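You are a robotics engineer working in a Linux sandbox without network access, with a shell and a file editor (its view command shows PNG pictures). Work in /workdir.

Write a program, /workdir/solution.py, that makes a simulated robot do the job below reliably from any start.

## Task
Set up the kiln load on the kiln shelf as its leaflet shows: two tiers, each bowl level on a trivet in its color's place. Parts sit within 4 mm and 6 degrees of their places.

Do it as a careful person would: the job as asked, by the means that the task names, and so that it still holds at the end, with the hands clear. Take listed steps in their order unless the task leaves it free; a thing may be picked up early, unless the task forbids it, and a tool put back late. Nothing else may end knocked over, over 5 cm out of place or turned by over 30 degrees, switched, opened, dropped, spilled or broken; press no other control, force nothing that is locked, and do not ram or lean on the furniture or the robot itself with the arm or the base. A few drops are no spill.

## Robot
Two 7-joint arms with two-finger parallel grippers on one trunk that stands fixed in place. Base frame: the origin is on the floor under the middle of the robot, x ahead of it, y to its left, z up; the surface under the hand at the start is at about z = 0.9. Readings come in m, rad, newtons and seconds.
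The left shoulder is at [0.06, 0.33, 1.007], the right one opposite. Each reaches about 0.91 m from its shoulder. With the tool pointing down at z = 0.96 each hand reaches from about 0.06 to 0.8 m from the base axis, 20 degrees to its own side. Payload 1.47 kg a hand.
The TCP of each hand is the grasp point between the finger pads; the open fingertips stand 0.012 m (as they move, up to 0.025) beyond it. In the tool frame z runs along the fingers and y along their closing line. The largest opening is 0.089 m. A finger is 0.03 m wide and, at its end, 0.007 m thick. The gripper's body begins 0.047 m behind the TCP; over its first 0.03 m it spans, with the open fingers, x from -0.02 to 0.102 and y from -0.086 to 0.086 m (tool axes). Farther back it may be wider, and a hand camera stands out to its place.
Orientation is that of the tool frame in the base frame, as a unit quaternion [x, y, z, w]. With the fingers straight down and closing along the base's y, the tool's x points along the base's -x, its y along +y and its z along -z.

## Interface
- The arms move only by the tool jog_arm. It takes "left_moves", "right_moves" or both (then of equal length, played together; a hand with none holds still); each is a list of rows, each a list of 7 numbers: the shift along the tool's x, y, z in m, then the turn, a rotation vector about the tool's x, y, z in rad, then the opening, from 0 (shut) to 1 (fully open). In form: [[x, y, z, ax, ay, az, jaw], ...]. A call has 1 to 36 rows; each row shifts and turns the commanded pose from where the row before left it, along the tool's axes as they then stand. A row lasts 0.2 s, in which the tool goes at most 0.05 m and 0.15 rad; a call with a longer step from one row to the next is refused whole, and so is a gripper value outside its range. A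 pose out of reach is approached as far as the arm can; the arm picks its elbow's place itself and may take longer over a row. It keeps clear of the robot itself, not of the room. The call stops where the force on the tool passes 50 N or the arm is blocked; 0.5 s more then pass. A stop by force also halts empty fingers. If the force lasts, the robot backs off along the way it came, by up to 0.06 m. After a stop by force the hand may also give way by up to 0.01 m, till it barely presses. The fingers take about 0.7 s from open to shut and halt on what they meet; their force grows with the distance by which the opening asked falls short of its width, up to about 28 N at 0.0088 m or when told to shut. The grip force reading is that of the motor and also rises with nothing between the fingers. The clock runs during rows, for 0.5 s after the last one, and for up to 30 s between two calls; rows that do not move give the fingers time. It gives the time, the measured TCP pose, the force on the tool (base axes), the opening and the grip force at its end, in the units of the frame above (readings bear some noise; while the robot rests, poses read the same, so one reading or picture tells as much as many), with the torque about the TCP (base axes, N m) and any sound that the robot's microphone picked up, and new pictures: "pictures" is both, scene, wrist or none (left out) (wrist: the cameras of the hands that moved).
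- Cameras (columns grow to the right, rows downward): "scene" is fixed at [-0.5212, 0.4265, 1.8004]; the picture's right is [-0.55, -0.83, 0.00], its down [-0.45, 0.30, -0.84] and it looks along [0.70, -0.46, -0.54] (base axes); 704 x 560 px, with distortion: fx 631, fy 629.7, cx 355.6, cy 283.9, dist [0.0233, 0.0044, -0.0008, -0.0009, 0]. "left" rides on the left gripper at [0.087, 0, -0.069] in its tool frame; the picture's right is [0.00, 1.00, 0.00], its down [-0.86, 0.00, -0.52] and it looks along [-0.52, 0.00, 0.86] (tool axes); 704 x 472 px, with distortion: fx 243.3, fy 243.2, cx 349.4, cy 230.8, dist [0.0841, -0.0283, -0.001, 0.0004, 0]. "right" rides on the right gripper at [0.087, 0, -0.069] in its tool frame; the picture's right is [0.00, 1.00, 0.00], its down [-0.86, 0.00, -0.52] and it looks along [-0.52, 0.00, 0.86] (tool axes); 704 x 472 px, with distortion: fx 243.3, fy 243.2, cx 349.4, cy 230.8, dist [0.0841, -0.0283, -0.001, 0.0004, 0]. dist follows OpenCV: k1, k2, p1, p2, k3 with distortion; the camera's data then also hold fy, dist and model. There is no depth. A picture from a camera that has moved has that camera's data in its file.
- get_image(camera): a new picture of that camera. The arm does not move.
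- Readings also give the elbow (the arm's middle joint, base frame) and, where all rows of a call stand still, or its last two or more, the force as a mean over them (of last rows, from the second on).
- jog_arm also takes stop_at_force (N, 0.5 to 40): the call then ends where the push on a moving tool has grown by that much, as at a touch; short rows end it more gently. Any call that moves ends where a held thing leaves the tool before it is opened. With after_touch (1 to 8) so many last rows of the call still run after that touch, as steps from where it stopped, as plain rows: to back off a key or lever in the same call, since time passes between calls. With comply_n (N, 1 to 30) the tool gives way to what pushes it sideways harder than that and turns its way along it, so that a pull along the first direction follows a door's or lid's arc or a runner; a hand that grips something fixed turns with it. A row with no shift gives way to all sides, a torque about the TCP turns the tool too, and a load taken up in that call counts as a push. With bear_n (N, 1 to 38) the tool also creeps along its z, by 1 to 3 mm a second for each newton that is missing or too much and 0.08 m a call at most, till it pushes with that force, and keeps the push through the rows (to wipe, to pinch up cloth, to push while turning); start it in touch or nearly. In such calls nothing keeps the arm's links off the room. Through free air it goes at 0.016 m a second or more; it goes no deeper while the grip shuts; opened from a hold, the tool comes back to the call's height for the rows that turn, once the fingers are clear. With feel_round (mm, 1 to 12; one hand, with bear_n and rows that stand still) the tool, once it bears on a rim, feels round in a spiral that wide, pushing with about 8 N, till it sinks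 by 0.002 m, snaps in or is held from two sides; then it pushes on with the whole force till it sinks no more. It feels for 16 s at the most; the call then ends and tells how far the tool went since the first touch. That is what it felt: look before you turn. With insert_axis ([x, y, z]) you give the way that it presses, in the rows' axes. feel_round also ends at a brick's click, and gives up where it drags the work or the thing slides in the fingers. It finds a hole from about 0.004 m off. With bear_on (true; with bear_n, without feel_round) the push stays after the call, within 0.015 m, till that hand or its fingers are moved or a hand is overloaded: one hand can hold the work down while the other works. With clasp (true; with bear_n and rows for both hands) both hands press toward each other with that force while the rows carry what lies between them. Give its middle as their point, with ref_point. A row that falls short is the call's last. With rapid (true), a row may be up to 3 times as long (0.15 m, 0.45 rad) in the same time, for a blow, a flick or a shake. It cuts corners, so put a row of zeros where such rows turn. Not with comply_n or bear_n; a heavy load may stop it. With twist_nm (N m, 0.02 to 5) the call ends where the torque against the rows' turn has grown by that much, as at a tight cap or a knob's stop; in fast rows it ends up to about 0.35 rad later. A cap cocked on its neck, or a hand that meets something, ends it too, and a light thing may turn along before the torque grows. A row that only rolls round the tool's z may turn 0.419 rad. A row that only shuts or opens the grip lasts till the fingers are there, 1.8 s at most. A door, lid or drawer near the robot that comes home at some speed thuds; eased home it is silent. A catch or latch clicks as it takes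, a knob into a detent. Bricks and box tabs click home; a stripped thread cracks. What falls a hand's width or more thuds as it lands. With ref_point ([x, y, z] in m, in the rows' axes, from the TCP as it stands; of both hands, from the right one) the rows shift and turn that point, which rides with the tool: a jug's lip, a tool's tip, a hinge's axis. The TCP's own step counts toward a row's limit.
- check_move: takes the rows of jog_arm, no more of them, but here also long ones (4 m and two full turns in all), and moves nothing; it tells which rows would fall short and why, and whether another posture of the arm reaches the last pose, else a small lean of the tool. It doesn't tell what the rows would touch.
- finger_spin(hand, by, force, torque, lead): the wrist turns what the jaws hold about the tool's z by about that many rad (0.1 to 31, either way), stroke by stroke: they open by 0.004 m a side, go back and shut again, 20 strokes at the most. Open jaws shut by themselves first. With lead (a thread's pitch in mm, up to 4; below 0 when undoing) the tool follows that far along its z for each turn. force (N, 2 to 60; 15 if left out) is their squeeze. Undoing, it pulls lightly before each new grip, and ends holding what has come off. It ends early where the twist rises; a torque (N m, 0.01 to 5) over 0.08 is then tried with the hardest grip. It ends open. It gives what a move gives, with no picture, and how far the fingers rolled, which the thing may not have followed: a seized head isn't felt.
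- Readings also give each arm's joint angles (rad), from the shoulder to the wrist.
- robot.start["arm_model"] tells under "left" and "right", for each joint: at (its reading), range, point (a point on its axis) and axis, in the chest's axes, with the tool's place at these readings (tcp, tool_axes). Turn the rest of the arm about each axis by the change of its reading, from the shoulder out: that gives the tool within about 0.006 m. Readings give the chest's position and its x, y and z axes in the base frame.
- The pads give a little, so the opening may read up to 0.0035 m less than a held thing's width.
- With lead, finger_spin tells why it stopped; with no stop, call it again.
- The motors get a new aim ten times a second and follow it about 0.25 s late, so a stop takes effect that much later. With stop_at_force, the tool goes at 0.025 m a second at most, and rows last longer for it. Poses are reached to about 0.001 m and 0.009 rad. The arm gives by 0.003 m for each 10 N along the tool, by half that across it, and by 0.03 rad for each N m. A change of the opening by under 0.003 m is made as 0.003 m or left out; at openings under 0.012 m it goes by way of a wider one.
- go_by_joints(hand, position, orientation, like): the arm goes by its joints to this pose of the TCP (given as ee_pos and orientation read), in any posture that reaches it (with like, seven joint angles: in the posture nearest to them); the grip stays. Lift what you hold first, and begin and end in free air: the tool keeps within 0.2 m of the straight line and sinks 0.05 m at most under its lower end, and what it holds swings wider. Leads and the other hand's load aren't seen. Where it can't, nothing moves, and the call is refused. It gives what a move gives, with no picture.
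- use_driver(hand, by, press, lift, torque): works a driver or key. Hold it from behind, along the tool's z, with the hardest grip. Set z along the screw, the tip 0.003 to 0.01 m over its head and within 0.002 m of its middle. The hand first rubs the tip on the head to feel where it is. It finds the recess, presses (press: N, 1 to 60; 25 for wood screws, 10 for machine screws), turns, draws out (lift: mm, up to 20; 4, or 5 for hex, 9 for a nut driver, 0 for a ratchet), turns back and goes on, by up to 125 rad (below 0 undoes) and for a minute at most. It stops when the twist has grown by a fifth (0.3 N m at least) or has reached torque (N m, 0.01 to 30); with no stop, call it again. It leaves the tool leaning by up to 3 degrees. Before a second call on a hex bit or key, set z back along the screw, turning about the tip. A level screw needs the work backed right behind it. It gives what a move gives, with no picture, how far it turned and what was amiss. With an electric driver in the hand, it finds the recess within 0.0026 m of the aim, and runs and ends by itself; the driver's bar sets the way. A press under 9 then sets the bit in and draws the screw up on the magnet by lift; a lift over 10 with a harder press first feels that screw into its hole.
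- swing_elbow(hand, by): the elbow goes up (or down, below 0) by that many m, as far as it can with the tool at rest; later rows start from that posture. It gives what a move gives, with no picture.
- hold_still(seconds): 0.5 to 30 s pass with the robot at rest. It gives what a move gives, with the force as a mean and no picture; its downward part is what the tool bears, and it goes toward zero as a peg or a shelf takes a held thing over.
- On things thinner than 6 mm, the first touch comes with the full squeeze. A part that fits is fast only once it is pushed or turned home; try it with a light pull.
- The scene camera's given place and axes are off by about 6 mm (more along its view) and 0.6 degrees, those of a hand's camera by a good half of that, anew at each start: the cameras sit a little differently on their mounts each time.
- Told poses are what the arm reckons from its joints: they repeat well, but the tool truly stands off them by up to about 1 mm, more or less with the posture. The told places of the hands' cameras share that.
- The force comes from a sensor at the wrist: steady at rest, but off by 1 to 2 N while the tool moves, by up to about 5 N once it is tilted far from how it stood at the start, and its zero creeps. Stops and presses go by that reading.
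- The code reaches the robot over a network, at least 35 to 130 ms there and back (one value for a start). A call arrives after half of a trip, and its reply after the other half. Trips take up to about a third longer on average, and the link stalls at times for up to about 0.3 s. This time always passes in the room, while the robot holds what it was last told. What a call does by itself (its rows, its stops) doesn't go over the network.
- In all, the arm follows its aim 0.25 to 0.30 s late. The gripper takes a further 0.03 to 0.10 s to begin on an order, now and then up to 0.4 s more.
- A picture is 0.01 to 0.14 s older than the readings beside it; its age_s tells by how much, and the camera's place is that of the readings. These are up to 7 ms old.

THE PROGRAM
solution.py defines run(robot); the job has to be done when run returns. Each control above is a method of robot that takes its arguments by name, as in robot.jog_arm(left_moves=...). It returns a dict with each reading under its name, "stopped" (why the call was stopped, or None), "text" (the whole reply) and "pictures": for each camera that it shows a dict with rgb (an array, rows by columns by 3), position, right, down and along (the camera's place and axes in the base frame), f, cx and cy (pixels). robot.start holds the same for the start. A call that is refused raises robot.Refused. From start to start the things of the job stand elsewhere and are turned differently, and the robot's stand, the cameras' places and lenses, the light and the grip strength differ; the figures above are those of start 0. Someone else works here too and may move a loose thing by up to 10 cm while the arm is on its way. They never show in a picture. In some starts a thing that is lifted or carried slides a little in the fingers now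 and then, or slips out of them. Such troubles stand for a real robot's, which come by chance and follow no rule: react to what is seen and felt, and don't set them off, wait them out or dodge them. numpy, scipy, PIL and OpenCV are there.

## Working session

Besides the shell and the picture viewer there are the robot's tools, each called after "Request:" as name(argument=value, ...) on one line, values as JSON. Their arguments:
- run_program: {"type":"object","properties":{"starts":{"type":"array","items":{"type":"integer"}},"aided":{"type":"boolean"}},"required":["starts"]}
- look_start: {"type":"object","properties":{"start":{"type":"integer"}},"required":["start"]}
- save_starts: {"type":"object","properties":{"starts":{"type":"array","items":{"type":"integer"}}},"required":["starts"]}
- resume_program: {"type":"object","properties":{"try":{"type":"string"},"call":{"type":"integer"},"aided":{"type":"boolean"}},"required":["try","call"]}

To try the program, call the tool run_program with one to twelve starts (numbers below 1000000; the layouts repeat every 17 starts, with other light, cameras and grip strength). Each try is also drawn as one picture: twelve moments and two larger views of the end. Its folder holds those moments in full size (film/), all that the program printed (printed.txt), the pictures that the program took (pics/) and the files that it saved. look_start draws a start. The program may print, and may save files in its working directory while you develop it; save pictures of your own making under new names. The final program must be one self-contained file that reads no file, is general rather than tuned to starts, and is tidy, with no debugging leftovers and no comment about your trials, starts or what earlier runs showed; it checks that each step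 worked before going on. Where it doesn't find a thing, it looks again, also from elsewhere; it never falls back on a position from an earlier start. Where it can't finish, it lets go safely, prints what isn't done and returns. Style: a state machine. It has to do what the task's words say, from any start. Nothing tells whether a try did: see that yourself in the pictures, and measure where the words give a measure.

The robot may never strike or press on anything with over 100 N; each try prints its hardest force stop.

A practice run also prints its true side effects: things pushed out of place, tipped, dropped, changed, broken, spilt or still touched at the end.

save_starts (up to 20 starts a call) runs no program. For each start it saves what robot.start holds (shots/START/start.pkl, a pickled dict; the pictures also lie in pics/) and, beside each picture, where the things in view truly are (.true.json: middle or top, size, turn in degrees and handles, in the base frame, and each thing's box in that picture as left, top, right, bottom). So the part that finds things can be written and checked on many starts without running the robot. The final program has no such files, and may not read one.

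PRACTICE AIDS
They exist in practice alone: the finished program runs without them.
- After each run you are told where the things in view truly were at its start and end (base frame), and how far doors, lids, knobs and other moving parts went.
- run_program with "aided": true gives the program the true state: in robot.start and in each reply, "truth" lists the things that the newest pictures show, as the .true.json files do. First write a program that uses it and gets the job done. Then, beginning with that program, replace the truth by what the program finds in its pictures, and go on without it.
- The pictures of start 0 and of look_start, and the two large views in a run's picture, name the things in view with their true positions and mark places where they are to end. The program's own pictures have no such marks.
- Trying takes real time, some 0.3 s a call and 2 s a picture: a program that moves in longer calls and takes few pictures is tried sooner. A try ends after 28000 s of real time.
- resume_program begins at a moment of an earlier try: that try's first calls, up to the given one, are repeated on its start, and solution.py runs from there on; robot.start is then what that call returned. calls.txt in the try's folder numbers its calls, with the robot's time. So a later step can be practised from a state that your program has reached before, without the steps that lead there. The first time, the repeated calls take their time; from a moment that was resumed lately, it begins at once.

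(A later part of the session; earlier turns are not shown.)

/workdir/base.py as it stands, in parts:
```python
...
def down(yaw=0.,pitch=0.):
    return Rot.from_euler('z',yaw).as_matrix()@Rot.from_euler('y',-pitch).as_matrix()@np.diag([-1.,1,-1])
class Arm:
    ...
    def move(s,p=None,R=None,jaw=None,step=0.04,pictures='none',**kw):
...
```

```bash
cd /workdir; ls runs/003_start8 runs/003_start8/*; cut -c1-200 runs/003_start8/printed.txt | head -60; cat runs/003_start8/calls.txt | cut -c1-200 | head -5
```

```text
runs/003_start8/calls.txt
runs/003_start8/film.png
runs/003_start8/printed.txt
runs/003_start8/solution.py

runs/003_start8:
calls.txt
film
film.png
pics
printed.txt
solution.py

runs/003_start8/film:
00_0s.png
01_6s.png
02_6s.png
03_12s.png
04_12s.png
05_19s.png
06_19s.png
07_25s.png
08_25s.png
09_31s.png
10_31s.png
11_34s.png

runs/003_start8/pics:
000_left.json
000_left.png
000_right.json
000_right.png
000_scene.json
000_scene.png
002_left.json
002_left.png
003_left.json
003_left.png
004_left.json
004_left.png
006_left.json
006_left.png
007_left.json
007_left.png
008_left.json
008_left.png
009_left.json
009_left.png
010_left.json
010_left.png
012_left.json
012_left.png
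014_left.json
014_left.png
016_left.json
016_left.png
018_left.json
018_left.png
022_right.json
022_right.png
023_right.json
023_right.png
025_right.json
025_right.png
[{'name': 'kiln shelf', 'centre': [0.415, 0.005, 0.907], 'size': [0.18, 0.18, 0.014], 'yaw': -90.0, 'tilt': 0, 'foot_top_z': [0.9, 0.914]}, {'name': 'kiln post', 'centre': [0.436, 0.178, 0.927], 'size
right to [ 0.35 -0.45  1.2 ] err mm [-0.2  0.3  0.2] rot [0.002 0.    0.002] t 1.4 None 0.0889 [0.4, 0.0, 0.1]
left to [0.6254 0.17   1.135 ] err mm [-0.1 -0.1  0.1] rot [0.004 0.    0.003] t 3.4 None 0.0889 [1.3, -0.6, -0.5]
left to [0.6254 0.05   1.135 ] err mm [-0.5  0.   0.1] rot [ 0.    -0.002  0.   ] t 4.7 None 0.0889 [1.2, -1.2, -0.7]
left to [ 0.6254 -0.07    1.135 ] err mm [ 0.5 70.1 -0.1] rot [-0.002 -0.002 -0.002] t 6.0 None 0.0889 [1.3, -0.6, -0.8]
t: 6.0
left_ee_pos: [0.6259, 0.0001, 1.1349]
left_orientation: [0.001, 0.985, -0.001, 0.175]
left_wrist_force: [1.3, -0.6, -0.8]
left_ft_torque: [0.1, 0.13, 0.05]
left_opening: 0.0889
left_grip_force: 0.1
left_joint angles: [3.061, -0.869, -1.592, 1.011, -1.244, 1.71, -2.183]
left_elbow: [0.2878, 0.2961, 1.1951]
left hand out of reach, approached as far as the arm can: row 2 (row 2: joint 1 at its end (1 is at the shoulder); short by 0.01 m and 0.0 rad)
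right_ee_pos: [0.3497, -0.4499, 1.2003]
right_orientation: [0.0, 1.0, 0.0, 0.0]
right_wrist_force: [0.1, 0.2, 0.2]
right_ft_torque: [-0.03, 0.0, 0.0]
right_opening: 0.0889
right_grip_force: 0.0
right_joint angles: [1.185, -0.895, -0.695, 1.723, -0.614, 2.091, -2.775]
right_elbow: [0.0151, -0.531, 1.2219]
left joints allow a turn about the tool's z of: [0.873, -5.236]
chest position: [-0.0001, -0.0003, 1.0069]
chest axes: [[1.0, 0.0, 0.0], [0.0, 1.0, 0.0], [0.0, 0.0, 1.0]]
head pan, tilt: [0.049, 0.833]
left to [0.6684 0.17   1.1757] err mm [-0.8  0.5 -0.4] rot [-0.003  0.004 -0.003] t 7.7 None 0.0889 [1.8, -0.8, -1.1]
left to [0.6684 0.05   1.1757] err mm [ 0.5 -0.3  0.2] rot [-0.001 -0.006  0.004] t 9.3 None 0.0889 [1.6, -1.0, -0.8]
left to [ 0.6684 -0.07    1.1757] err mm [ -0.3 110.1  -0.4] rot [-0.001 -0.006  0.004] t 10.1 None 0.0889 [1.5, -1.2, -1.0]
left to [ 0.6214 -0.07    1.0447] err mm [ 42.1 100.6 118.7] rot [-0.    -0.188  0.004] t 10.9 None 0.0889 [1.8, -0.9, -0.8]
left to [0.6214 0.05   1.0447] err mm [ 0.3  0.  -0.4] rot [ 0.     0.001 -0.002] t 12.5 None 0.0889 [0.8, -0.5, -0.6]
left to [0.6214 0.17   1.0447] err mm [-0.6 -0.7 -0.2] rot [ 0.002  0.001 -0.002] t 14.7 None 0.0889 [0.9, -0.4, -0.5]
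left to [0.35 0.1  1.15] err mm [ 0.5  0.4 -0.2] rot [ 0.002 -0.01   0.   ] t 16.9 None 0.0889 [0.3, 0.2, -0.1]
left to [0.266 0.02  1.   ] err mm [-1.4 -0.4  0.8] rot [-0.004  0.006 -0.002] t 19.3 None 0.0889 [0.1, 0.2, 0.0]
left to [0.266 0.02  0.96 ] err mm [ 0.3  0.4 -0.1] rot [-0.002  0.006  0.   ] t 20.3 None 0.0889 [-0.1, 0.0, 0.3]
left to [0.3  0.02 1.05] err mm [-0.8  0.   0.6] rot [ 0.002 -0.006  0.006] t 21.7 None 0.0889 [0.0, 0.0, 0.1]
left to [0.43  0.005 1.   ] err mm [ 1.  -1.4 -1. ] rot [ 0.     0.006 -0.006] t 23.1 None 0.0889 [-0.1, -0.3, 0.1]
[{'name': 'kiln shelf', 'centre': [0.415, 0.005, 0.907], 'size': [0.18, 0.18, 0.014], 'yaw': -90.0, 'tilt': 0, 'foot_top_z': [0.9, 0.914]}, {'name': 'kiln post', 'centre': [0.436, 0.178, 0.927], 'size
left to [0.35 0.25 1.2 ] err mm [-2.6  0.6  0.5] rot [-0.004 -0.006  0.002] t 25.5 None 0.0889 [0.2, 0.1, 0.2]
right to [ 0.5  -0.21  1.1 ] err mm [ 0.3 -1.1 -1.1] rot [-0.004  0.004 -0.004] t 27.7 None 0.0889 [0.3, -0.5, -0.1]
right to [ 0.52 -0.21  1.  ] err mm [0.  0.7 0.2] rot [ 0.002 -0.002  0.002] t 28.9 None 0.0889 [-0.1, -0.3, -0.1]
right to [ 0.421 -0.363  1.   ] err mm [ 0.2 -0.3  0.3] rot [ 0.002 -0.004 -0.   ] t 30.6 None 0.0889 [0.3, -0.1, 0.0]
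right to [ 0.421 -0.363  0.96 ] err mm [ 0.3  0.5 -0.4] rot [-0.002  0.004  0.   ] t 31.6 None 0.0889 [0.1, -0.1, 0.1]
right to [ 0.35 -0.45  1.2 ] err mm [-1.4 -0.1  0. ] rot [ 0.002 -0.004  0.002] t 33.6 None 0.0889 [0.1, -0.1, 0.1]
1 1.4 s jog_arm
2 3.4 s jog_arm
3 4.7 s jog_arm
4 6.0 s jog_arm
5 7.7 s jog_arm
```

```bash
cd /workdir; cat > mont.py <<'E'
import sys,cv2,numpy as np
# mont.py cols scale files...
cols=int(sys.argv[1]);sc=float(sys.argv[2]);ims=[]
for f in sys.argv[3:]:
    im=cv2.imread(f)
    im=cv2.resize(im,None,fx=sc,fy=sc,interpolation=cv2.INTER_CUBIC if sc>1 else cv2.INTER_AREA)
    cv2.putText(im,f.split('/')[-1],(5,18),0,.6,(0,255,255),2);ims.append(im)
h=max(i.shape[0] for i in ims);w=max(i.shape[1] for i in ims)
ims=[cv2.copyMakeBorder(i,0,h-i.shape[0],0,w-i.shape[1],0) for i in ims]
while len(ims)%cols:ims.append(ims[0]*0)
cv2.imwrite('/workdir/v.png',np.vstack([np.hstack(ims[i:i+cols]) for i in range(0,len(ims),cols)]))
E
cd runs/003_start8/pics; python3 ../../../mont.py 3 1 003_left.png 007_left.png 010_left.png 014_left.png 016_left.png 018_left.png 022_right.png 023_right.png 025_right.png
```

```text
(no output)
```

View /workdir/v.png

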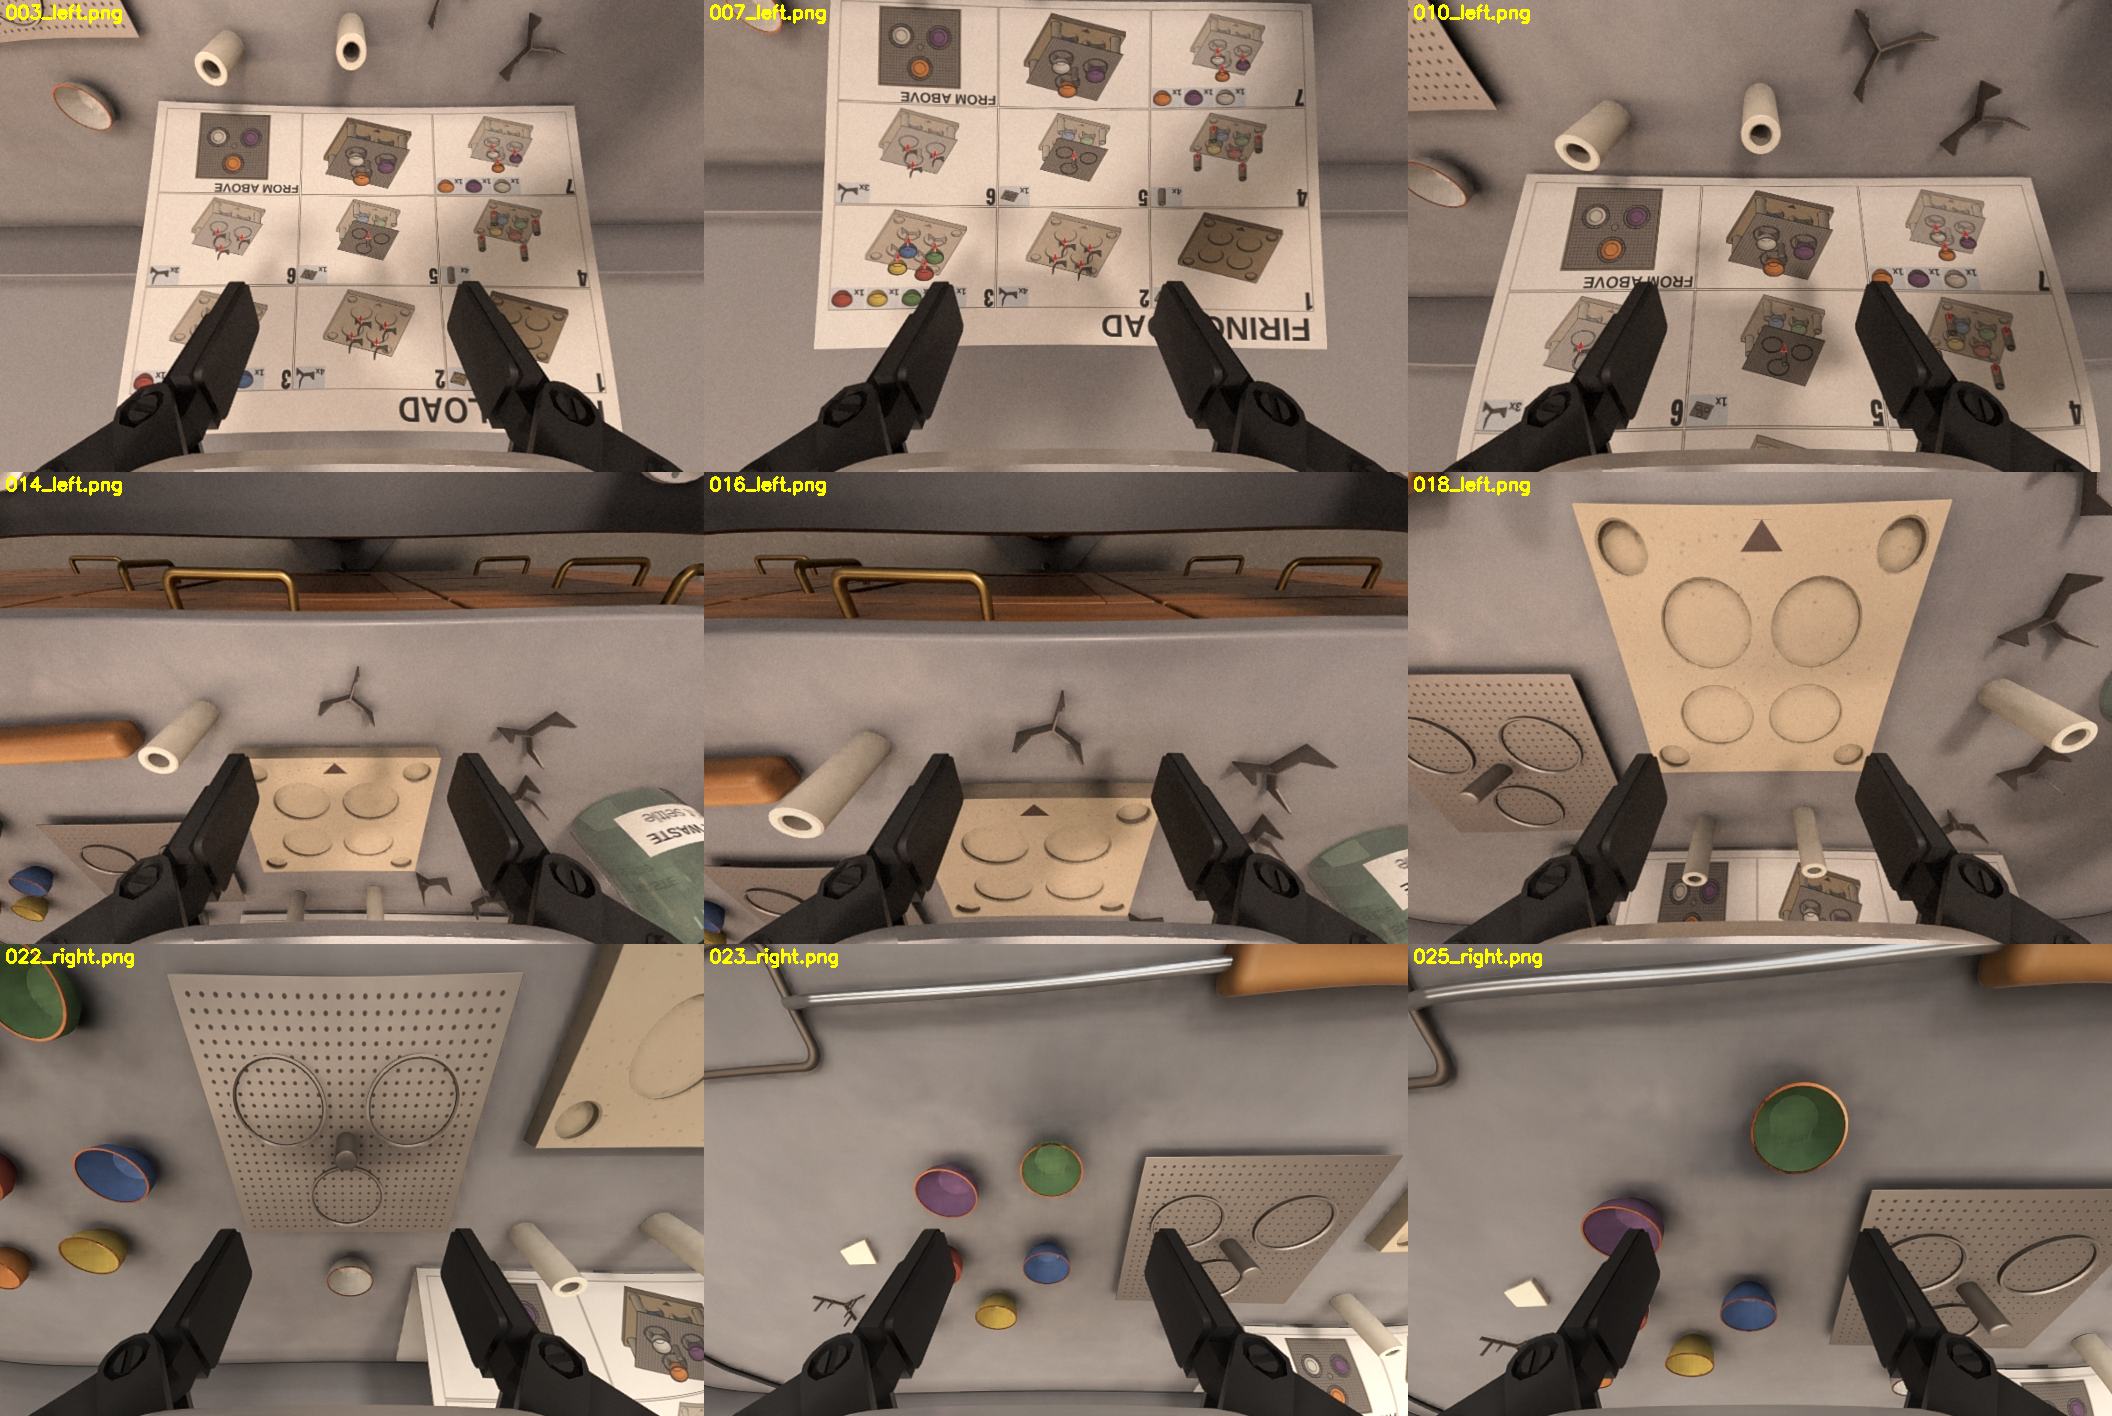

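```bash
cd /workdir; cat > camu.py <<'E'
import numpy as np,cv2,json
def load(f):
    c=json.load(open(f.replace('.png','.json')));c['rgb']=cv2.imread(f)[...,::-1].copy();return c
def KRt(c):
    K=np.array([[c['f'],0,c['cx']],[0,c['fy'],c['cy']],[0,0,1.]])
    R=np.array([c['right'],c['down'],c['along']],float);u,_,v=np.linalg.svd(R);R=u@v
    return K,R,np.array(c['position'],float),np.array(c['dist'],float)
def ray(c,uv):
    K,R,p,d=KRt(c)
    n=cv2.undistortPointsIter(np.array(uv,float).reshape(-1,1,2),K,d,None,None,(3,30,1e-9)).reshape(-1,2)
    v=np.c_[n,np.ones(len(n))]@R
    return p,v/np.linalg.norm(v,axis=1)[:,None]
def proj(c,P):
    K,R,p,d=KRt(c)
    Q=(np.array(P,float).reshape(-1,3)-p)@R.T
    return cv2.projectPoints(Q,np.zeros(3),np.zeros(3),K,d)[0].reshape(-1,2)
def onz(c,uv,z):
    p,v=ray(c,uv);return p+v*((z-p[2])/v[:,2])[:,None]
def tri(obs):
    A=np.zeros((3,3));b=np.zeros(3)
    for c,uv in obs:
        p,v=ray(c,uv);M=np.eye(3)-np.outer(v[0],v[0]);A+=M;b+=M@p
    return np.linalg.solve(A,b)
def rect(c,o,ex,ey,w,h,res):
    u,v=np.meshgrid(np.arange(int(w/res))*res,np.arange(int(h/res))*res)
    P=np.array(o)+u[...,None]*np.array(ex)+v[...,None]*np.array(ey)
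    m=proj(c,P).reshape(*u.shape,2).astype(np.float32)
    return cv2.remap(c['rgb'],m[...,0],m[...,1],cv2.INTER_CUBIC)
E
python3 -c "
from camu import *
d='runs/003_start8/pics/'
a=load(d+'003_left.png');b=load(d+'007_left.png');e=load(d+'010_left.png')
print(onz(a,[(159,101),(574,106)],.902))
print(tri([(a,(159,101)),(e,(1528-1408,174))]),tri([(a,(574,106)),(e,(2031-1408,178))]))
print(tri([(a,(233,162)),(b,(920-704,68)),(e,(1610-1408,250))]))
print(tri([(a,(143,381)),(b,(842-704,298))]))
print(tri([(a,(621,425)),(b,(1326-704,348))]))
"
```

```text
[[ 0.64301933 -0.14734373  0.902     ]
 [ 0.64873418  0.28218661  0.902     ]]
[ 0.64293741 -0.14606512  0.90330882] [0.64516192 0.27659412 0.90867947]
[ 0.67114073 -0.06610078  0.96422006]
[ 0.76788366 -0.12380058  1.13457033]
[0.82498276 0.30461416 1.16151203]
```

```bash
cd /workdir; cat > ex.py <<'E'
def run(robot):
    L=Arm(robot,'left');R=Arm(robot,'right')
    a=np.radians(61.6);e=np.array([np.cos(a),0,np.sin(a)]);n=np.array([-np.sin(a),0,np.cos(a)])
    def at(y,s,d):return np.array([.645,y,.903])+e*s+n*d
    R.move([.35,-.45,1.2])
    L.move(at(.205,.31,.08),down(0,1.0))
    for y,s in ((.205,.30),(.07,.30),(.07,.20),(.205,.20)):
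        L.move(at(y,s,.03),down(0,1.0),pictures='wrist')
    for y,s in ((.205,.115),(.07,.115)):
        L.move(at(y,s,.035),down(0,.6),pictures='wrist')
    L.move([.5,.1,1.2]);L.move([.35,.35,1.2],down())
    R.move([.5,-.1,1.2],down(0,.5))
    R.move(at(-.07,.31,.08),down(0,1.0))
    for y,s in ((-.07,.30),(-.07,.20)):
        R.move(at(y,s,.03),down(0,1.0),pictures='wrist')
    R.move(at(-.07,.115,.035),down(0,.6),pictures='wrist')
    R.move([.5,-.1,1.2],down(0,.5))
E
cat base.py ex.py > solution.py
```

```text
(no output)
```

Request:
run_program(starts=[8])

```text
start 8: the program ran to its end; ended at 29 s after 16 calls; force stops 0; side effects: none; picture: runs/004_start8/film.png
truly, at the start (base frame, m): kiln shelf middle [0.415, 0.005, 0.907], turned -90.0 degrees; kiln post middle [0.436, 0.178, 0.927], turned -172.0 degrees; kiln post middle [0.287, -0.098, 0.927], turned -122.0 degrees; kiln post middle [0.581, 0.05, 0.927], turned -62.0 degrees; kiln post middle [0.593, -0.055, 0.927], turned -122.0 degrees; steel deck middle [0.5, -0.21, 0.92], turned -90.0 degrees; wing trivet middle [0.266, 0.02, 0.91], turned 77.0 degrees; red enamel bowl middle [0.524, -0.467, 0.91], turned 160.0 degrees; wing trivet middle [0.377, 0.182, 0.91], turned 89.0 degrees; yellow enamel bowl middle [0.601, -0.423, 0.91], turned -40.0 degrees; wing trivet middle [0.559, 0.119, 0.91], turned -104.0 degrees; green enamel bowl middle [0.421, -0.363, 0.91], turned -81.0 degrees; wing trivet middle [0.514, 0.236, 0.91], turned -156.0 degrees; blue enamel bowl middle [0.523, -0.368, 0.91], turned -32.0 degrees; wing trivet middle [0.311, 0.434, 0.91], turned -84.0 degrees; orange enamel bowl middle [0.622, -0.52, 0.91], turned 107.0 degrees
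truly, at the end (base frame, m): kiln shelf middle [0.415, 0.005, 0.907], turned -90.0 degrees; kiln post middle [0.436, 0.178, 0.927], turned -172.0 degrees; kiln post middle [0.287, -0.098, 0.927], turned -122.0 degrees; kiln post middle [0.581, 0.05, 0.927], turned -62.0 degrees; kiln post middle [0.593, -0.055, 0.927], turned -122.0 degrees; steel deck middle [0.5, -0.21, 0.92], turned -90.0 degrees; wing trivet middle [0.266, 0.02, 0.91], turned 77.0 degrees; red enamel bowl middle [0.524, -0.467, 0.91], turned 160.0 degrees; wing trivet middle [0.377, 0.182, 0.91], turned 89.0 degrees; yellow enamel bowl middle [0.601, -0.423, 0.91], turned -40.0 degrees; wing trivet middle [0.559, 0.119, 0.91], turned -104.0 degrees; green enamel bowl middle [0.421, -0.363, 0.91], turned -81.0 degrees; wing trivet middle [0.514, 0.236, 0.91], turned -156.0 degrees; blue enamel bowl middle [0.523, -0.368, 0.91], turned -32.0 degrees; wing trivet middle [0.311, 0.434, 0.91], turned -84.0 degrees; orange enamel bowl middle [0.622, -0.52, 0.91], turned 107.0 degrees
right to [ 0.35 -0.45  1.2 ] err mm [-0.6  0.2  0. ] rot [0.002 0.    0.002] t 1.4 None 0.0889 [0.2, 0.0, -0.1]
left to [0.7221 0.205  1.2137] err mm [0.2 0.1 0.5] rot [-0.     0.003  0.004] t 4.0 None 0.0889 [3.8, -1.9, -1.6]
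left to [0.7613 0.205  1.1812] err mm [-0.3 -0.2  0.3] rot [-0.001  0.001 -0.007] t 5.8 None 0.0889 [3.5, -2.1, -1.5]
left to [0.7613 0.07   1.1812] err mm [ 0.1 -0.2 -0.6] rot [ 0.002 -0.003  0.001] t 7.4 None 0.0889 [3.6, -2.4, -1.4]
left to [0.7137 0.07   1.0932] err mm [ 1.5 -0.7  0.2] rot [ 0.001 -0.003  0.003] t 9.4 None 0.0889 [3.6, -2.2, -1.3]
left to [0.7137 0.205  1.0932] err mm [-0.  -0.6 -0.1] rot [0.001 0.001 0.003] t 10.9 None 0.0889 [3.7, -2.0, -1.4]
left to [0.6689 0.205  1.0208] err mm [-0.4  0.2 -0. ] rot [-0.004  0.003 -0.008] t 12.4 None 0.0889 [2.0, -1.4, -1.1]
left to [0.6689 0.07   1.0208] err mm [ 0.6  0.3 -0. ] rot [ 0.004 -0.003  0.001] t 14.0 None 0.0889 [2.0, -1.6, -1.0]
left to [0.5 0.1 1.2] err mm [ 0.1  0.8 -0.5] rot [-0.002 -0.    -0.001] t 16.0 None 0.0889 [2.1, -1.3, -1.2]
left to [0.35 0.35 1.2 ] err mm [-1.1 -0.4  0.6] rot [0.    0.    0.006] t 18.4 None 0.0889 [0.2, 0.1, 0.2]
right to [ 0.5 -0.1  1.2] err mm [ 1.5  0.4 -0.4] rot [-0.005  0.001 -0.005] t 21.0 None 0.0889 [0.6, -0.5, 0.4]
right to [ 0.7221 -0.07    1.2137] err mm [-0.9  0.5  0.5] rot [0.007 0.003 0.004] t 22.9 None 0.0889 [0.6, 0.4, 0.4]
right to [ 0.7613 -0.07    1.1812] err mm [ 0.6 -0.4  0. ] rot [-0.004 -0.002  0.003] t 23.9 None 0.0889 [0.2, -0.2, 0.4]
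right to [ 0.7137 -0.07    1.0932] err mm [-0.9  0.1 -1. ] rot [-0.003 -0.003  0.001] t 25.3 None 0.0889 [0.5, -0.3, 0.4]
right to [ 0.6689 -0.07    1.0208] err mm [-0.1  0.5  0.6] rot [ 0.001  0.005 -0.002] t 26.7 None 0.0889 [1.1, 0.0, 0.5]
right to [ 0.5 -0.1  1.2] err mm [ 0.  -1.1 -0.1] rot [-0.    -0.004  0.002] t 28.9 None 0.0889 [0.5, 0.0, -0.1]
```

```bash
cd /workdir; ls runs/004_start8/pics/*.png; python3 -c "
from camu import *
import glob
fs=[f for f in sorted(glob.glob('runs/004_start8/pics/*.png')) if '000_' not in f]
a=np.radians(61.6);e=np.array([np.cos(a),0,np.sin(a)])
P=[(.205,.245),(.07,.245),(.07,.148),(.205,.148),(.205,.05),(.07,.05),(-.07,.245),(-.07,.148),(-.07,.05)]
ims=[]
for f,(y,s) in zip(fs,P):
    c=load(f)
    o=np.array([.645,y+.07,.903])+e*(s+.055)
    ims.append(rect(c,o,[0,-1,0],-e,.14,.11,.0002)[...,::-1])
o=[0,1,6,3,2,7,4,5,8]
ims=[ims[i] for i in o]
im=np.vstack([np.hstack(ims[i:i+3]) for i in (0,3,6)])
cv2.imwrite('leaf.png',im)
"
```

```text
runs/004_start8/pics/000_left.png
runs/004_start8/pics/000_right.png
runs/004_start8/pics/000_scene.png
runs/004_start8/pics/003_left.png
runs/004_start8/pics/005_left.png
runs/004_start8/pics/006_left.png
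runs/004_start8/pics/007_left.png
runs/004_start8/pics/009_left.png
runs/004_start8/pics/010_left.png
runs/004_start8/pics/017_right.png
runs/004_start8/pics/018_right.png
runs/004_start8/pics/019_right.png
```

View /workdir/leaf.png

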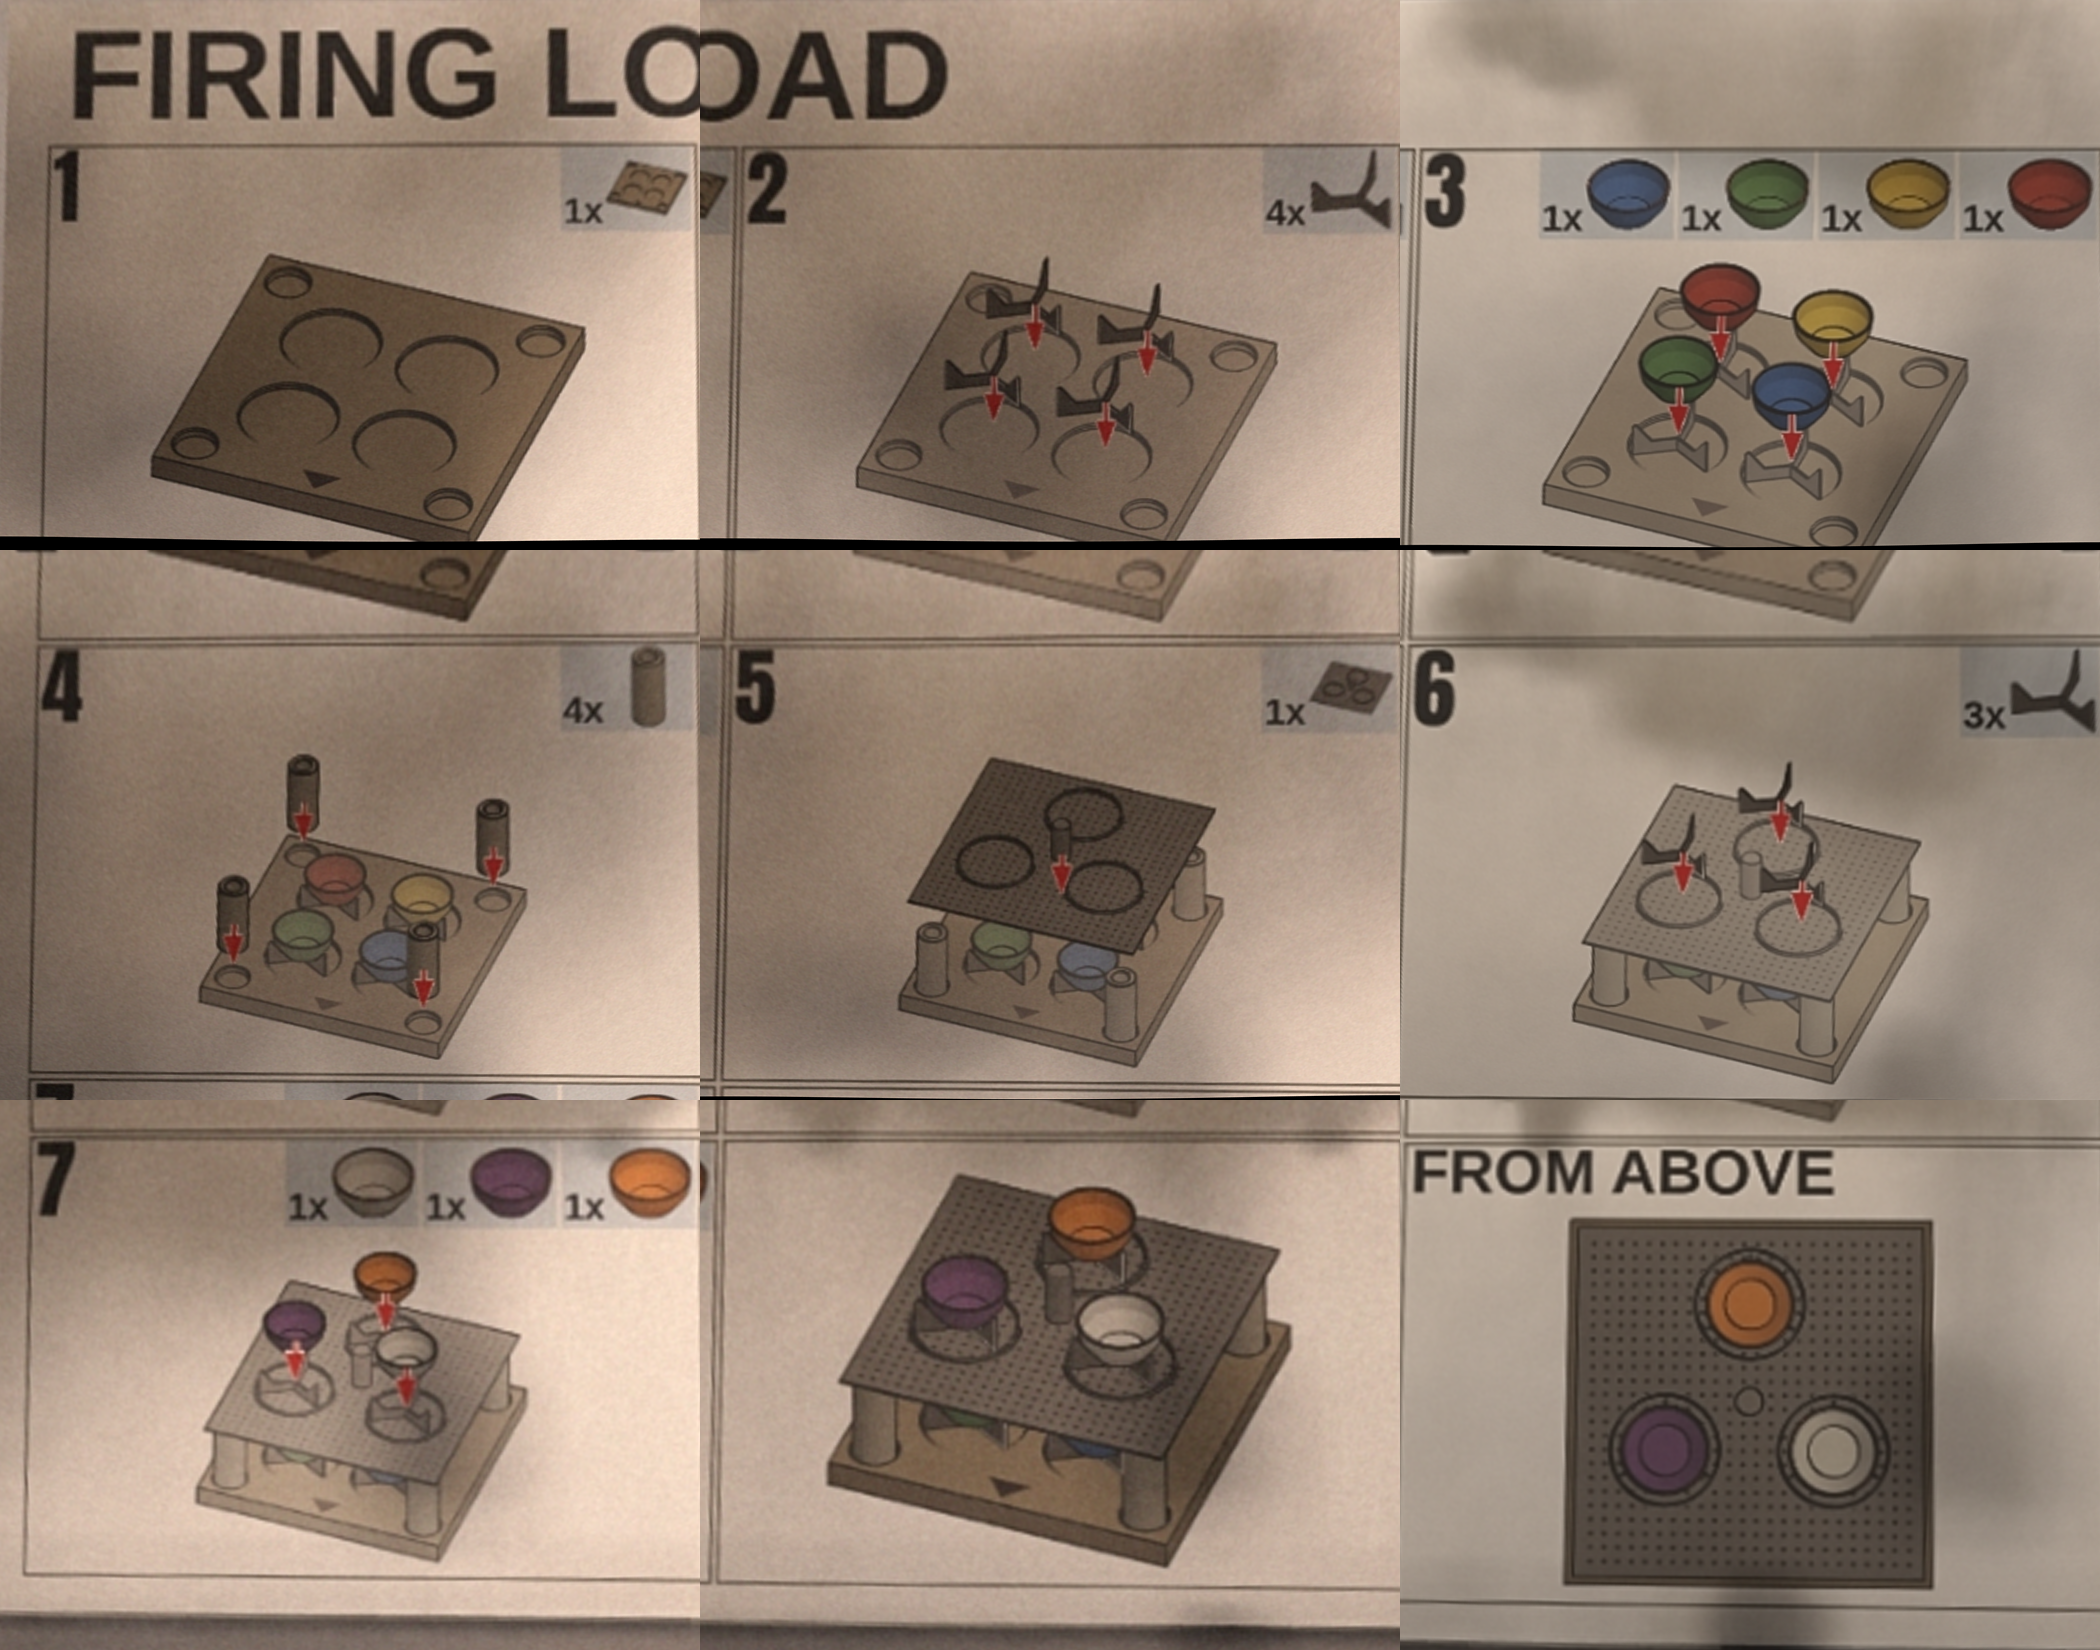

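```bash
cd /workdir; cat > ex.py <<'E'
def sync(a,o):
    a.p=np.array(o[a.side+'_ee_pos']);a.R=Rot.from_quat(o[a.side+'_orientation']).as_matrix();a.last=o
def J(a):print('    J',a.last[a.side+'_joint angles'],a.last[a.side+'_elbow'])
def run(robot):
    L=Arm(robot,'left');R=Arm(robot,'right')
    R.move([.3,-.55,1.2])
    for a,sg in ((L,1),(R,-1)):
        q=np.array(a.last[a.side+'_joint angles']);q[0]-=np.pi;q[1]*=-1;q[2]+=np.pi
        print('like',q)
        o=robot.go_by_joints(hand=a.side,position=a.p.tolist(),orientation=Rot.from_matrix(a.R).as_quat().tolist(),like=q.tolist())
        print([l for l in o['text'].split('\n') if 'force' not in l and 'chest' not in l]);sync(a,o)
        for p in ([.3,.4,1.15],[.25,.3,1.1],[.25,0,1.1],[.25,-.25,1.1],[.4,-.2,1.05],[.5,-.15,1.05],[.6,0,1.05],[.62,.3,1.12],[.45,.1,1.12],[.3,.4,1.15]):
            a.move([p[0],p[1]*sg,p[2]]);J(a)
        c=robot.check_move(**{a.side+'_moves':[[-.3,-.3*sg,0,0,0,0,1],[-.1,-.3*sg,0,0,0,0,1],[0,0,0,0,0,-3*sg,1]]})
        print({k:v for k,v in c.items() if k!='pictures'})
        c=robot.check_move(**{a.side+'_moves':[[-.1,-.3*sg,0,0,0,0,1],[0,0,0,0,0,-3*sg,1]]})
        print({k:v for k,v in c.items() if k!='pictures'})
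        a.move([.3,.55*sg,1.2]);J(a)
E
cat base.py ex.py > solution.py
```

```text
(no output)
```

Request:
run_program(starts=[8])

```text
start 8: the program ran to its end; ended at 56 s after 29 calls; force stops 0; side effects: none; picture: runs/005_start8/film.png
truly, at the start (base frame, m): kiln shelf middle [0.415, 0.005, 0.907], turned -90.0 degrees; kiln post middle [0.436, 0.178, 0.927], turned -172.0 degrees; kiln post middle [0.287, -0.098, 0.927], turned -122.0 degrees; kiln post middle [0.581, 0.05, 0.927], turned -62.0 degrees; kiln post middle [0.593, -0.055, 0.927], turned -122.0 degrees; steel deck middle [0.5, -0.21, 0.92], turned -90.0 degrees; wing trivet middle [0.266, 0.02, 0.91], turned 77.0 degrees; red enamel bowl middle [0.524, -0.467, 0.91], turned 160.0 degrees; wing trivet middle [0.377, 0.182, 0.91], turned 89.0 degrees; yellow enamel bowl middle [0.601, -0.423, 0.91], turned -40.0 degrees; wing trivet middle [0.559, 0.119, 0.91], turned -104.0 degrees; green enamel bowl middle [0.421, -0.363, 0.91], turned -81.0 degrees; wing trivet middle [0.514, 0.236, 0.91], turned -156.0 degrees; blue enamel bowl middle [0.523, -0.368, 0.91], turned -32.0 degrees; wing trivet middle [0.311, 0.434, 0.91], turned -84.0 degrees; orange enamel bowl middle [0.622, -0.52, 0.91], turned 107.0 degrees
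truly, at the end (base frame, m): kiln shelf middle [0.415, 0.005, 0.907], turned -90.0 degrees; kiln post middle [0.436, 0.178, 0.927], turned -172.0 degrees; kiln post middle [0.287, -0.098, 0.927], turned -122.0 degrees; kiln post middle [0.581, 0.05, 0.927], turned -62.0 degrees; kiln post middle [0.593, -0.055, 0.927], turned -122.0 degrees; steel deck middle [0.5, -0.21, 0.92], turned -90.0 degrees; wing trivet middle [0.266, 0.02, 0.91], turned 77.0 degrees; red enamel bowl middle [0.524, -0.467, 0.91], turned 160.0 degrees; wing trivet middle [0.377, 0.182, 0.91], turned 89.0 degrees; yellow enamel bowl middle [0.601, -0.423, 0.91], turned -40.0 degrees; wing trivet middle [0.559, 0.119, 0.91], turned -104.0 degrees; green enamel bowl middle [0.421, -0.363, 0.91], turned -81.0 degrees; wing trivet middle [0.514, 0.236, 0.91], turned -156.0 degrees; blue enamel bowl middle [0.523, -0.368, 0.91], turned -32.0 degrees; wing trivet middle [0.311, 0.434, 0.91], turned -84.0 degrees; orange enamel bowl middle [0.622, -0.52, 0.91], turned 107.0 degrees
t 34.8 None 0.0889 [0.1, -0.8, -0.2]
    J [-1.897, 1.154, 2.585, 2.04, -0.595, 2.103, -2.471] [0.006, -0.575, 1.167]
right to [ 0.25 -0.3   1.1 ] err mm [-0.5  0.3  0.7] rot [-0.    -0.002  0.002] t 36.2 None 0.0889 [-0.2, -0.4, 0.2]
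    J [-1.909, 1.182, 2.719, 2.337, -0.415, 1.922, -2.227] [-0.0039, -0.5761, 1.163]
right to [0.25 0.   1.1 ] err mm [ 0.4 -0.5  0.8] rot [0.004 0.002 0.   ] t 39.2 None 0.0889 [0.0, 0.2, -0.3]
    J [-1.473, 0.382, 2.648, 1.986, -0.178, 1.494, -1.922] [0.0911, -0.3941, 1.296]
right to [0.25 0.25 1.1 ] err mm [-0.5 -0.1 -2.2] rot [-0.002  0.    -0.   ] t 41.4 None 0.0889 [-0.2, 0.1, -0.5]
    J [-1.595, -0.628, 2.56, 0.859, 0.333, 1.728, -2.028] [0.0941, -0.1231, 1.2181]
right to [0.4  0.2  1.05] err mm [-0.1  0.3  1. ] rot [0.002 0.002 0.   ] t 43.2 None 0.0889 [0.1, -0.2, -0.2]
    J [-1.815, -0.684, 2.508, 0.93, 0.386, 1.623, -2.307] [0.1431, -0.1261, 1.207]
right to [0.5  0.15 1.05] err mm [-0.8  1.9  0.4] rot [-0.    -0.002 -0.002] t 45.2 None 0.0889 [-0.1, -0.5, 0.0]
    J [-2.1, -0.857, 2.513, 0.614, 0.471, 1.751, -2.45] [0.213, -0.1301, 1.1669]
right to [0.6  0.   1.05] err mm [ 1.1 -0.6  0.7] rot [ 0.002 -0.     0.002] t 46.9 None 0.0889 [0.1, -0.1, -0.1]
    J [-2.264, -0.714, 2.466, 0.895, 0.428, 1.644, -2.772] [0.2278, -0.1789, 1.2021]
right to [ 0.62 -0.3   1.12] err mm [-0.6 19.6 -2.9] rot [-0.006 -0.002 -0.006] t 49.9 None 0.0889 [-0.1, -0.2, -0.1]
    J [-2.986, -0.344, 3.049, 1.168, 0.031, 1.63, -3.063] [0.207, -0.3119, 1.265]
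right to [ 0.45 -0.1   1.12] err mm [-0.1 -0.6 -0.4] rot [-0.    -0.002 -0.004] t 51.9 None 0.0889 [0.1, 0.2, 0.1]
    J [-2.056, 0.087, 2.62, 1.688, -0.045, 1.527, -2.562] [0.092, -0.3251, 1.3029]
right to [ 0.3  -0.4   1.15] err mm [1.4 0.3 0. ] rot [ 0.002 -0.     0.004] t 54.3 None 0.0889 [-0.1, -0.1, 0.1]
    J [-2.234, 0.976, 2.613, 2.07, -0.464, 1.934, -2.719] [-0.0529, -0.5179, 1.209]
{'stopped': None, 'text': 'right hand would fall short: row 2, 3 (row 2: the arm is stretched; short by 0.31 m and 0.0 rad; no clear posture reaches the last pose from here)', 'right hand would fall short': 'row 2, 3 (row 2: the arm is stretched; short by 0.31 m and 0.0 rad; no clear posture reaches the last pose from here)'}
{'stopped': None, 'text': 'every row is in reach', 'every row is in reach': ''}
right to [ 0.3  -0.55  1.2 ] err mm [0.9 0.3 1.1] rot [0.002 0.002 0.   ] t 55.8 None 0.0889 [-0.2, 0.2, -0.4]
    J [-2.012, 1.052, 2.464, 1.653, -0.775, 2.255, -2.939] [-0.0099, -0.5557, 1.188]
```

```bash
cd /workdir; cat runs/005_start8/printed.txt | sed 's/rot.*t / t /' | cut -c1-900 | head -28
```

```text
right to [ 0.3  -0.55  1.2 ] err mm [-0.6 -0.9  0.2]  t 2.1 None 0.0889 [-0.1, 0.0, 0.0]
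like [-1.60059265  0.649       2.34759265  1.845      -0.454       1.763
 -2.374     ]
['t: 6.3', 'left_ee_pos: [0.4031, 0.2269, 1.1502]', 'left_orientation: [-0.001, 1.0, -0.001, -0.001]', 'left_ft_torque: [-0.02, 0.02, 0.0]', 'left_opening: 0.0889', 'left_joint angles: [-1.525, 0.698, 2.327, 1.84, -0.497, 1.794, -2.327]', 'left_elbow: [0.1049, 0.4888, 1.255]', 'right_ee_pos: [0.2999, -0.55, 1.2002]', 'right_orientation: [0.0, 1.0, 0.0, 0.0]', 'right_ft_torque: [-0.03, -0.01, 0.0]', 'right_opening: 0.0889', 'right_joint angles: [1.23, -1.121, -0.635, 1.642, -0.833, 2.334, -2.871]', 'right_elbow: [0.0071, -0.572, 1.1731]', 'head pan, tilt: [0.049, 0.833]']
left to [0.3  0.4  1.15] err mm [ 0.4 -0.3 -0.3]  t 8.3 None 0.0889 [0.1, 0.2, -0.1]
    J [-1.868, 1.162, 2.583, 2.033, -0.602, 2.117, -2.456] [0.0132, 0.578, 1.164]
left to [0.25 0.3  1.1 ] err mm [-0.1 -0.3 -0.1]  t 9.8 None 0.0889 [0.2, 0.1, 0.3]
    J [-1.885, 1.189, 2.712, 2.335, -0.424, 1.932, -2.211] [0.0018, 0.578, 1.1611]
left to [0.25 0.   1.1 ] err mm [ 0.4 -0.9  0.8]  t 12.2 None 0.0889 [0.0, 0.2, 0.0]
    J [-1.485, 0.37, 2.655, 1.976, -0.168, 1.499, -1.93] [0.09, 0.39, 1.2971]
left to [ 0.25 -0.25  1.1 ] err mm [0.9 0.7 1.1]  t 14.2 None 0.0889 [0.2, 0.0, 0.4]
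    J [-1.616, -0.641, 2.576, 0.82, 0.333, 1.751, -2.026] [0.0979, 0.1209, 1.2151]
left to [ 0.4  -0.2   1.05] err mm [-0.8  0.3 -0.7]  t 15.8 None 0.0889 [-0.2, -0.1, 0.3]
    J [-1.833, -0.674, 2.55, 0.939, 0.36, 1.616, -2.299] [0.144, 0.1281, 1.209]
left to [ 0.5  -0.15  1.05] err mm [0.4 0.5 0.7]  t 17.2 None 0.0889 [0.0, 0.0, -0.1]
    J [-2.115, -0.853, 2.546, 0.611, 0.447, 1.754, -2.447] [0.2141, 0.1319, 1.1671]
left to [0.6  0.   1.05] err mm [-0.8 -0.5  0. ]  t 18.8 None 0.0889 [0.1, 0.1, -0.1]
    J [-2.274, -0.705, 2.503, 0.901, 0.401, 1.639, -2.763] [0.227, 0.181, 1.203]
left to [0.62 0.3  1.12] err mm [ -1.1 -18.2  -4.2]  t 21.2 None 0.0889 [0.0, -0.2, 0.0]
    J [-2.998, -0.344, 3.065, 1.169, 0.024, 1.632, -3.06] [0.207, 0.313, 1.265]
left to [0.45 0.1  1.12] err mm [-1.1  0.  -0.7]  t 23.3 None 0.0889 [0.2, 0.0, 0.0]
    J [-2.018, 0.086, 2.585, 1.682, -0.045, 1.536, -2.56] [0.0931, 0.3239, 1.303]
left to [0.3  0.4  1.15] err mm [ 1.4 -1.2  0.5]  t 26.5 None 0.0889 [0.0, 0.2, 0.0]
    J [-2.232, 0.965, 2.613, 2.065, -0.461, 1.941, -2.717] [-0.0509, 0.5161, 1.2109]
{'stopped': None, 'text': 'left hand would fall short: row 2, 3 (row 2: the arm is stretched; short by 0.31 m and 0.0 rad; no clear posture reaches the last pose from here)', 'left hand would fall short': 'row 2, 3 (row 2: the arm is stretched; short by 0.31 m and 0.0 rad; no clear posture reaches the last pose from here)'}
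{'stopped': None, 'text': 'every row is in reach', 'every row is in reach': ''}
left to [0.3  0.55 1.2 ] err mm [-1.1  0.1 -0.7]  t 28.3 None 0.0889 [0.3, 0.1, -0.1]
    J [-2.018, 1.054, 2.466, 1.662, -0.775, 2.258, -2.937] [-0.0119, 0.556, 1.1871]
```

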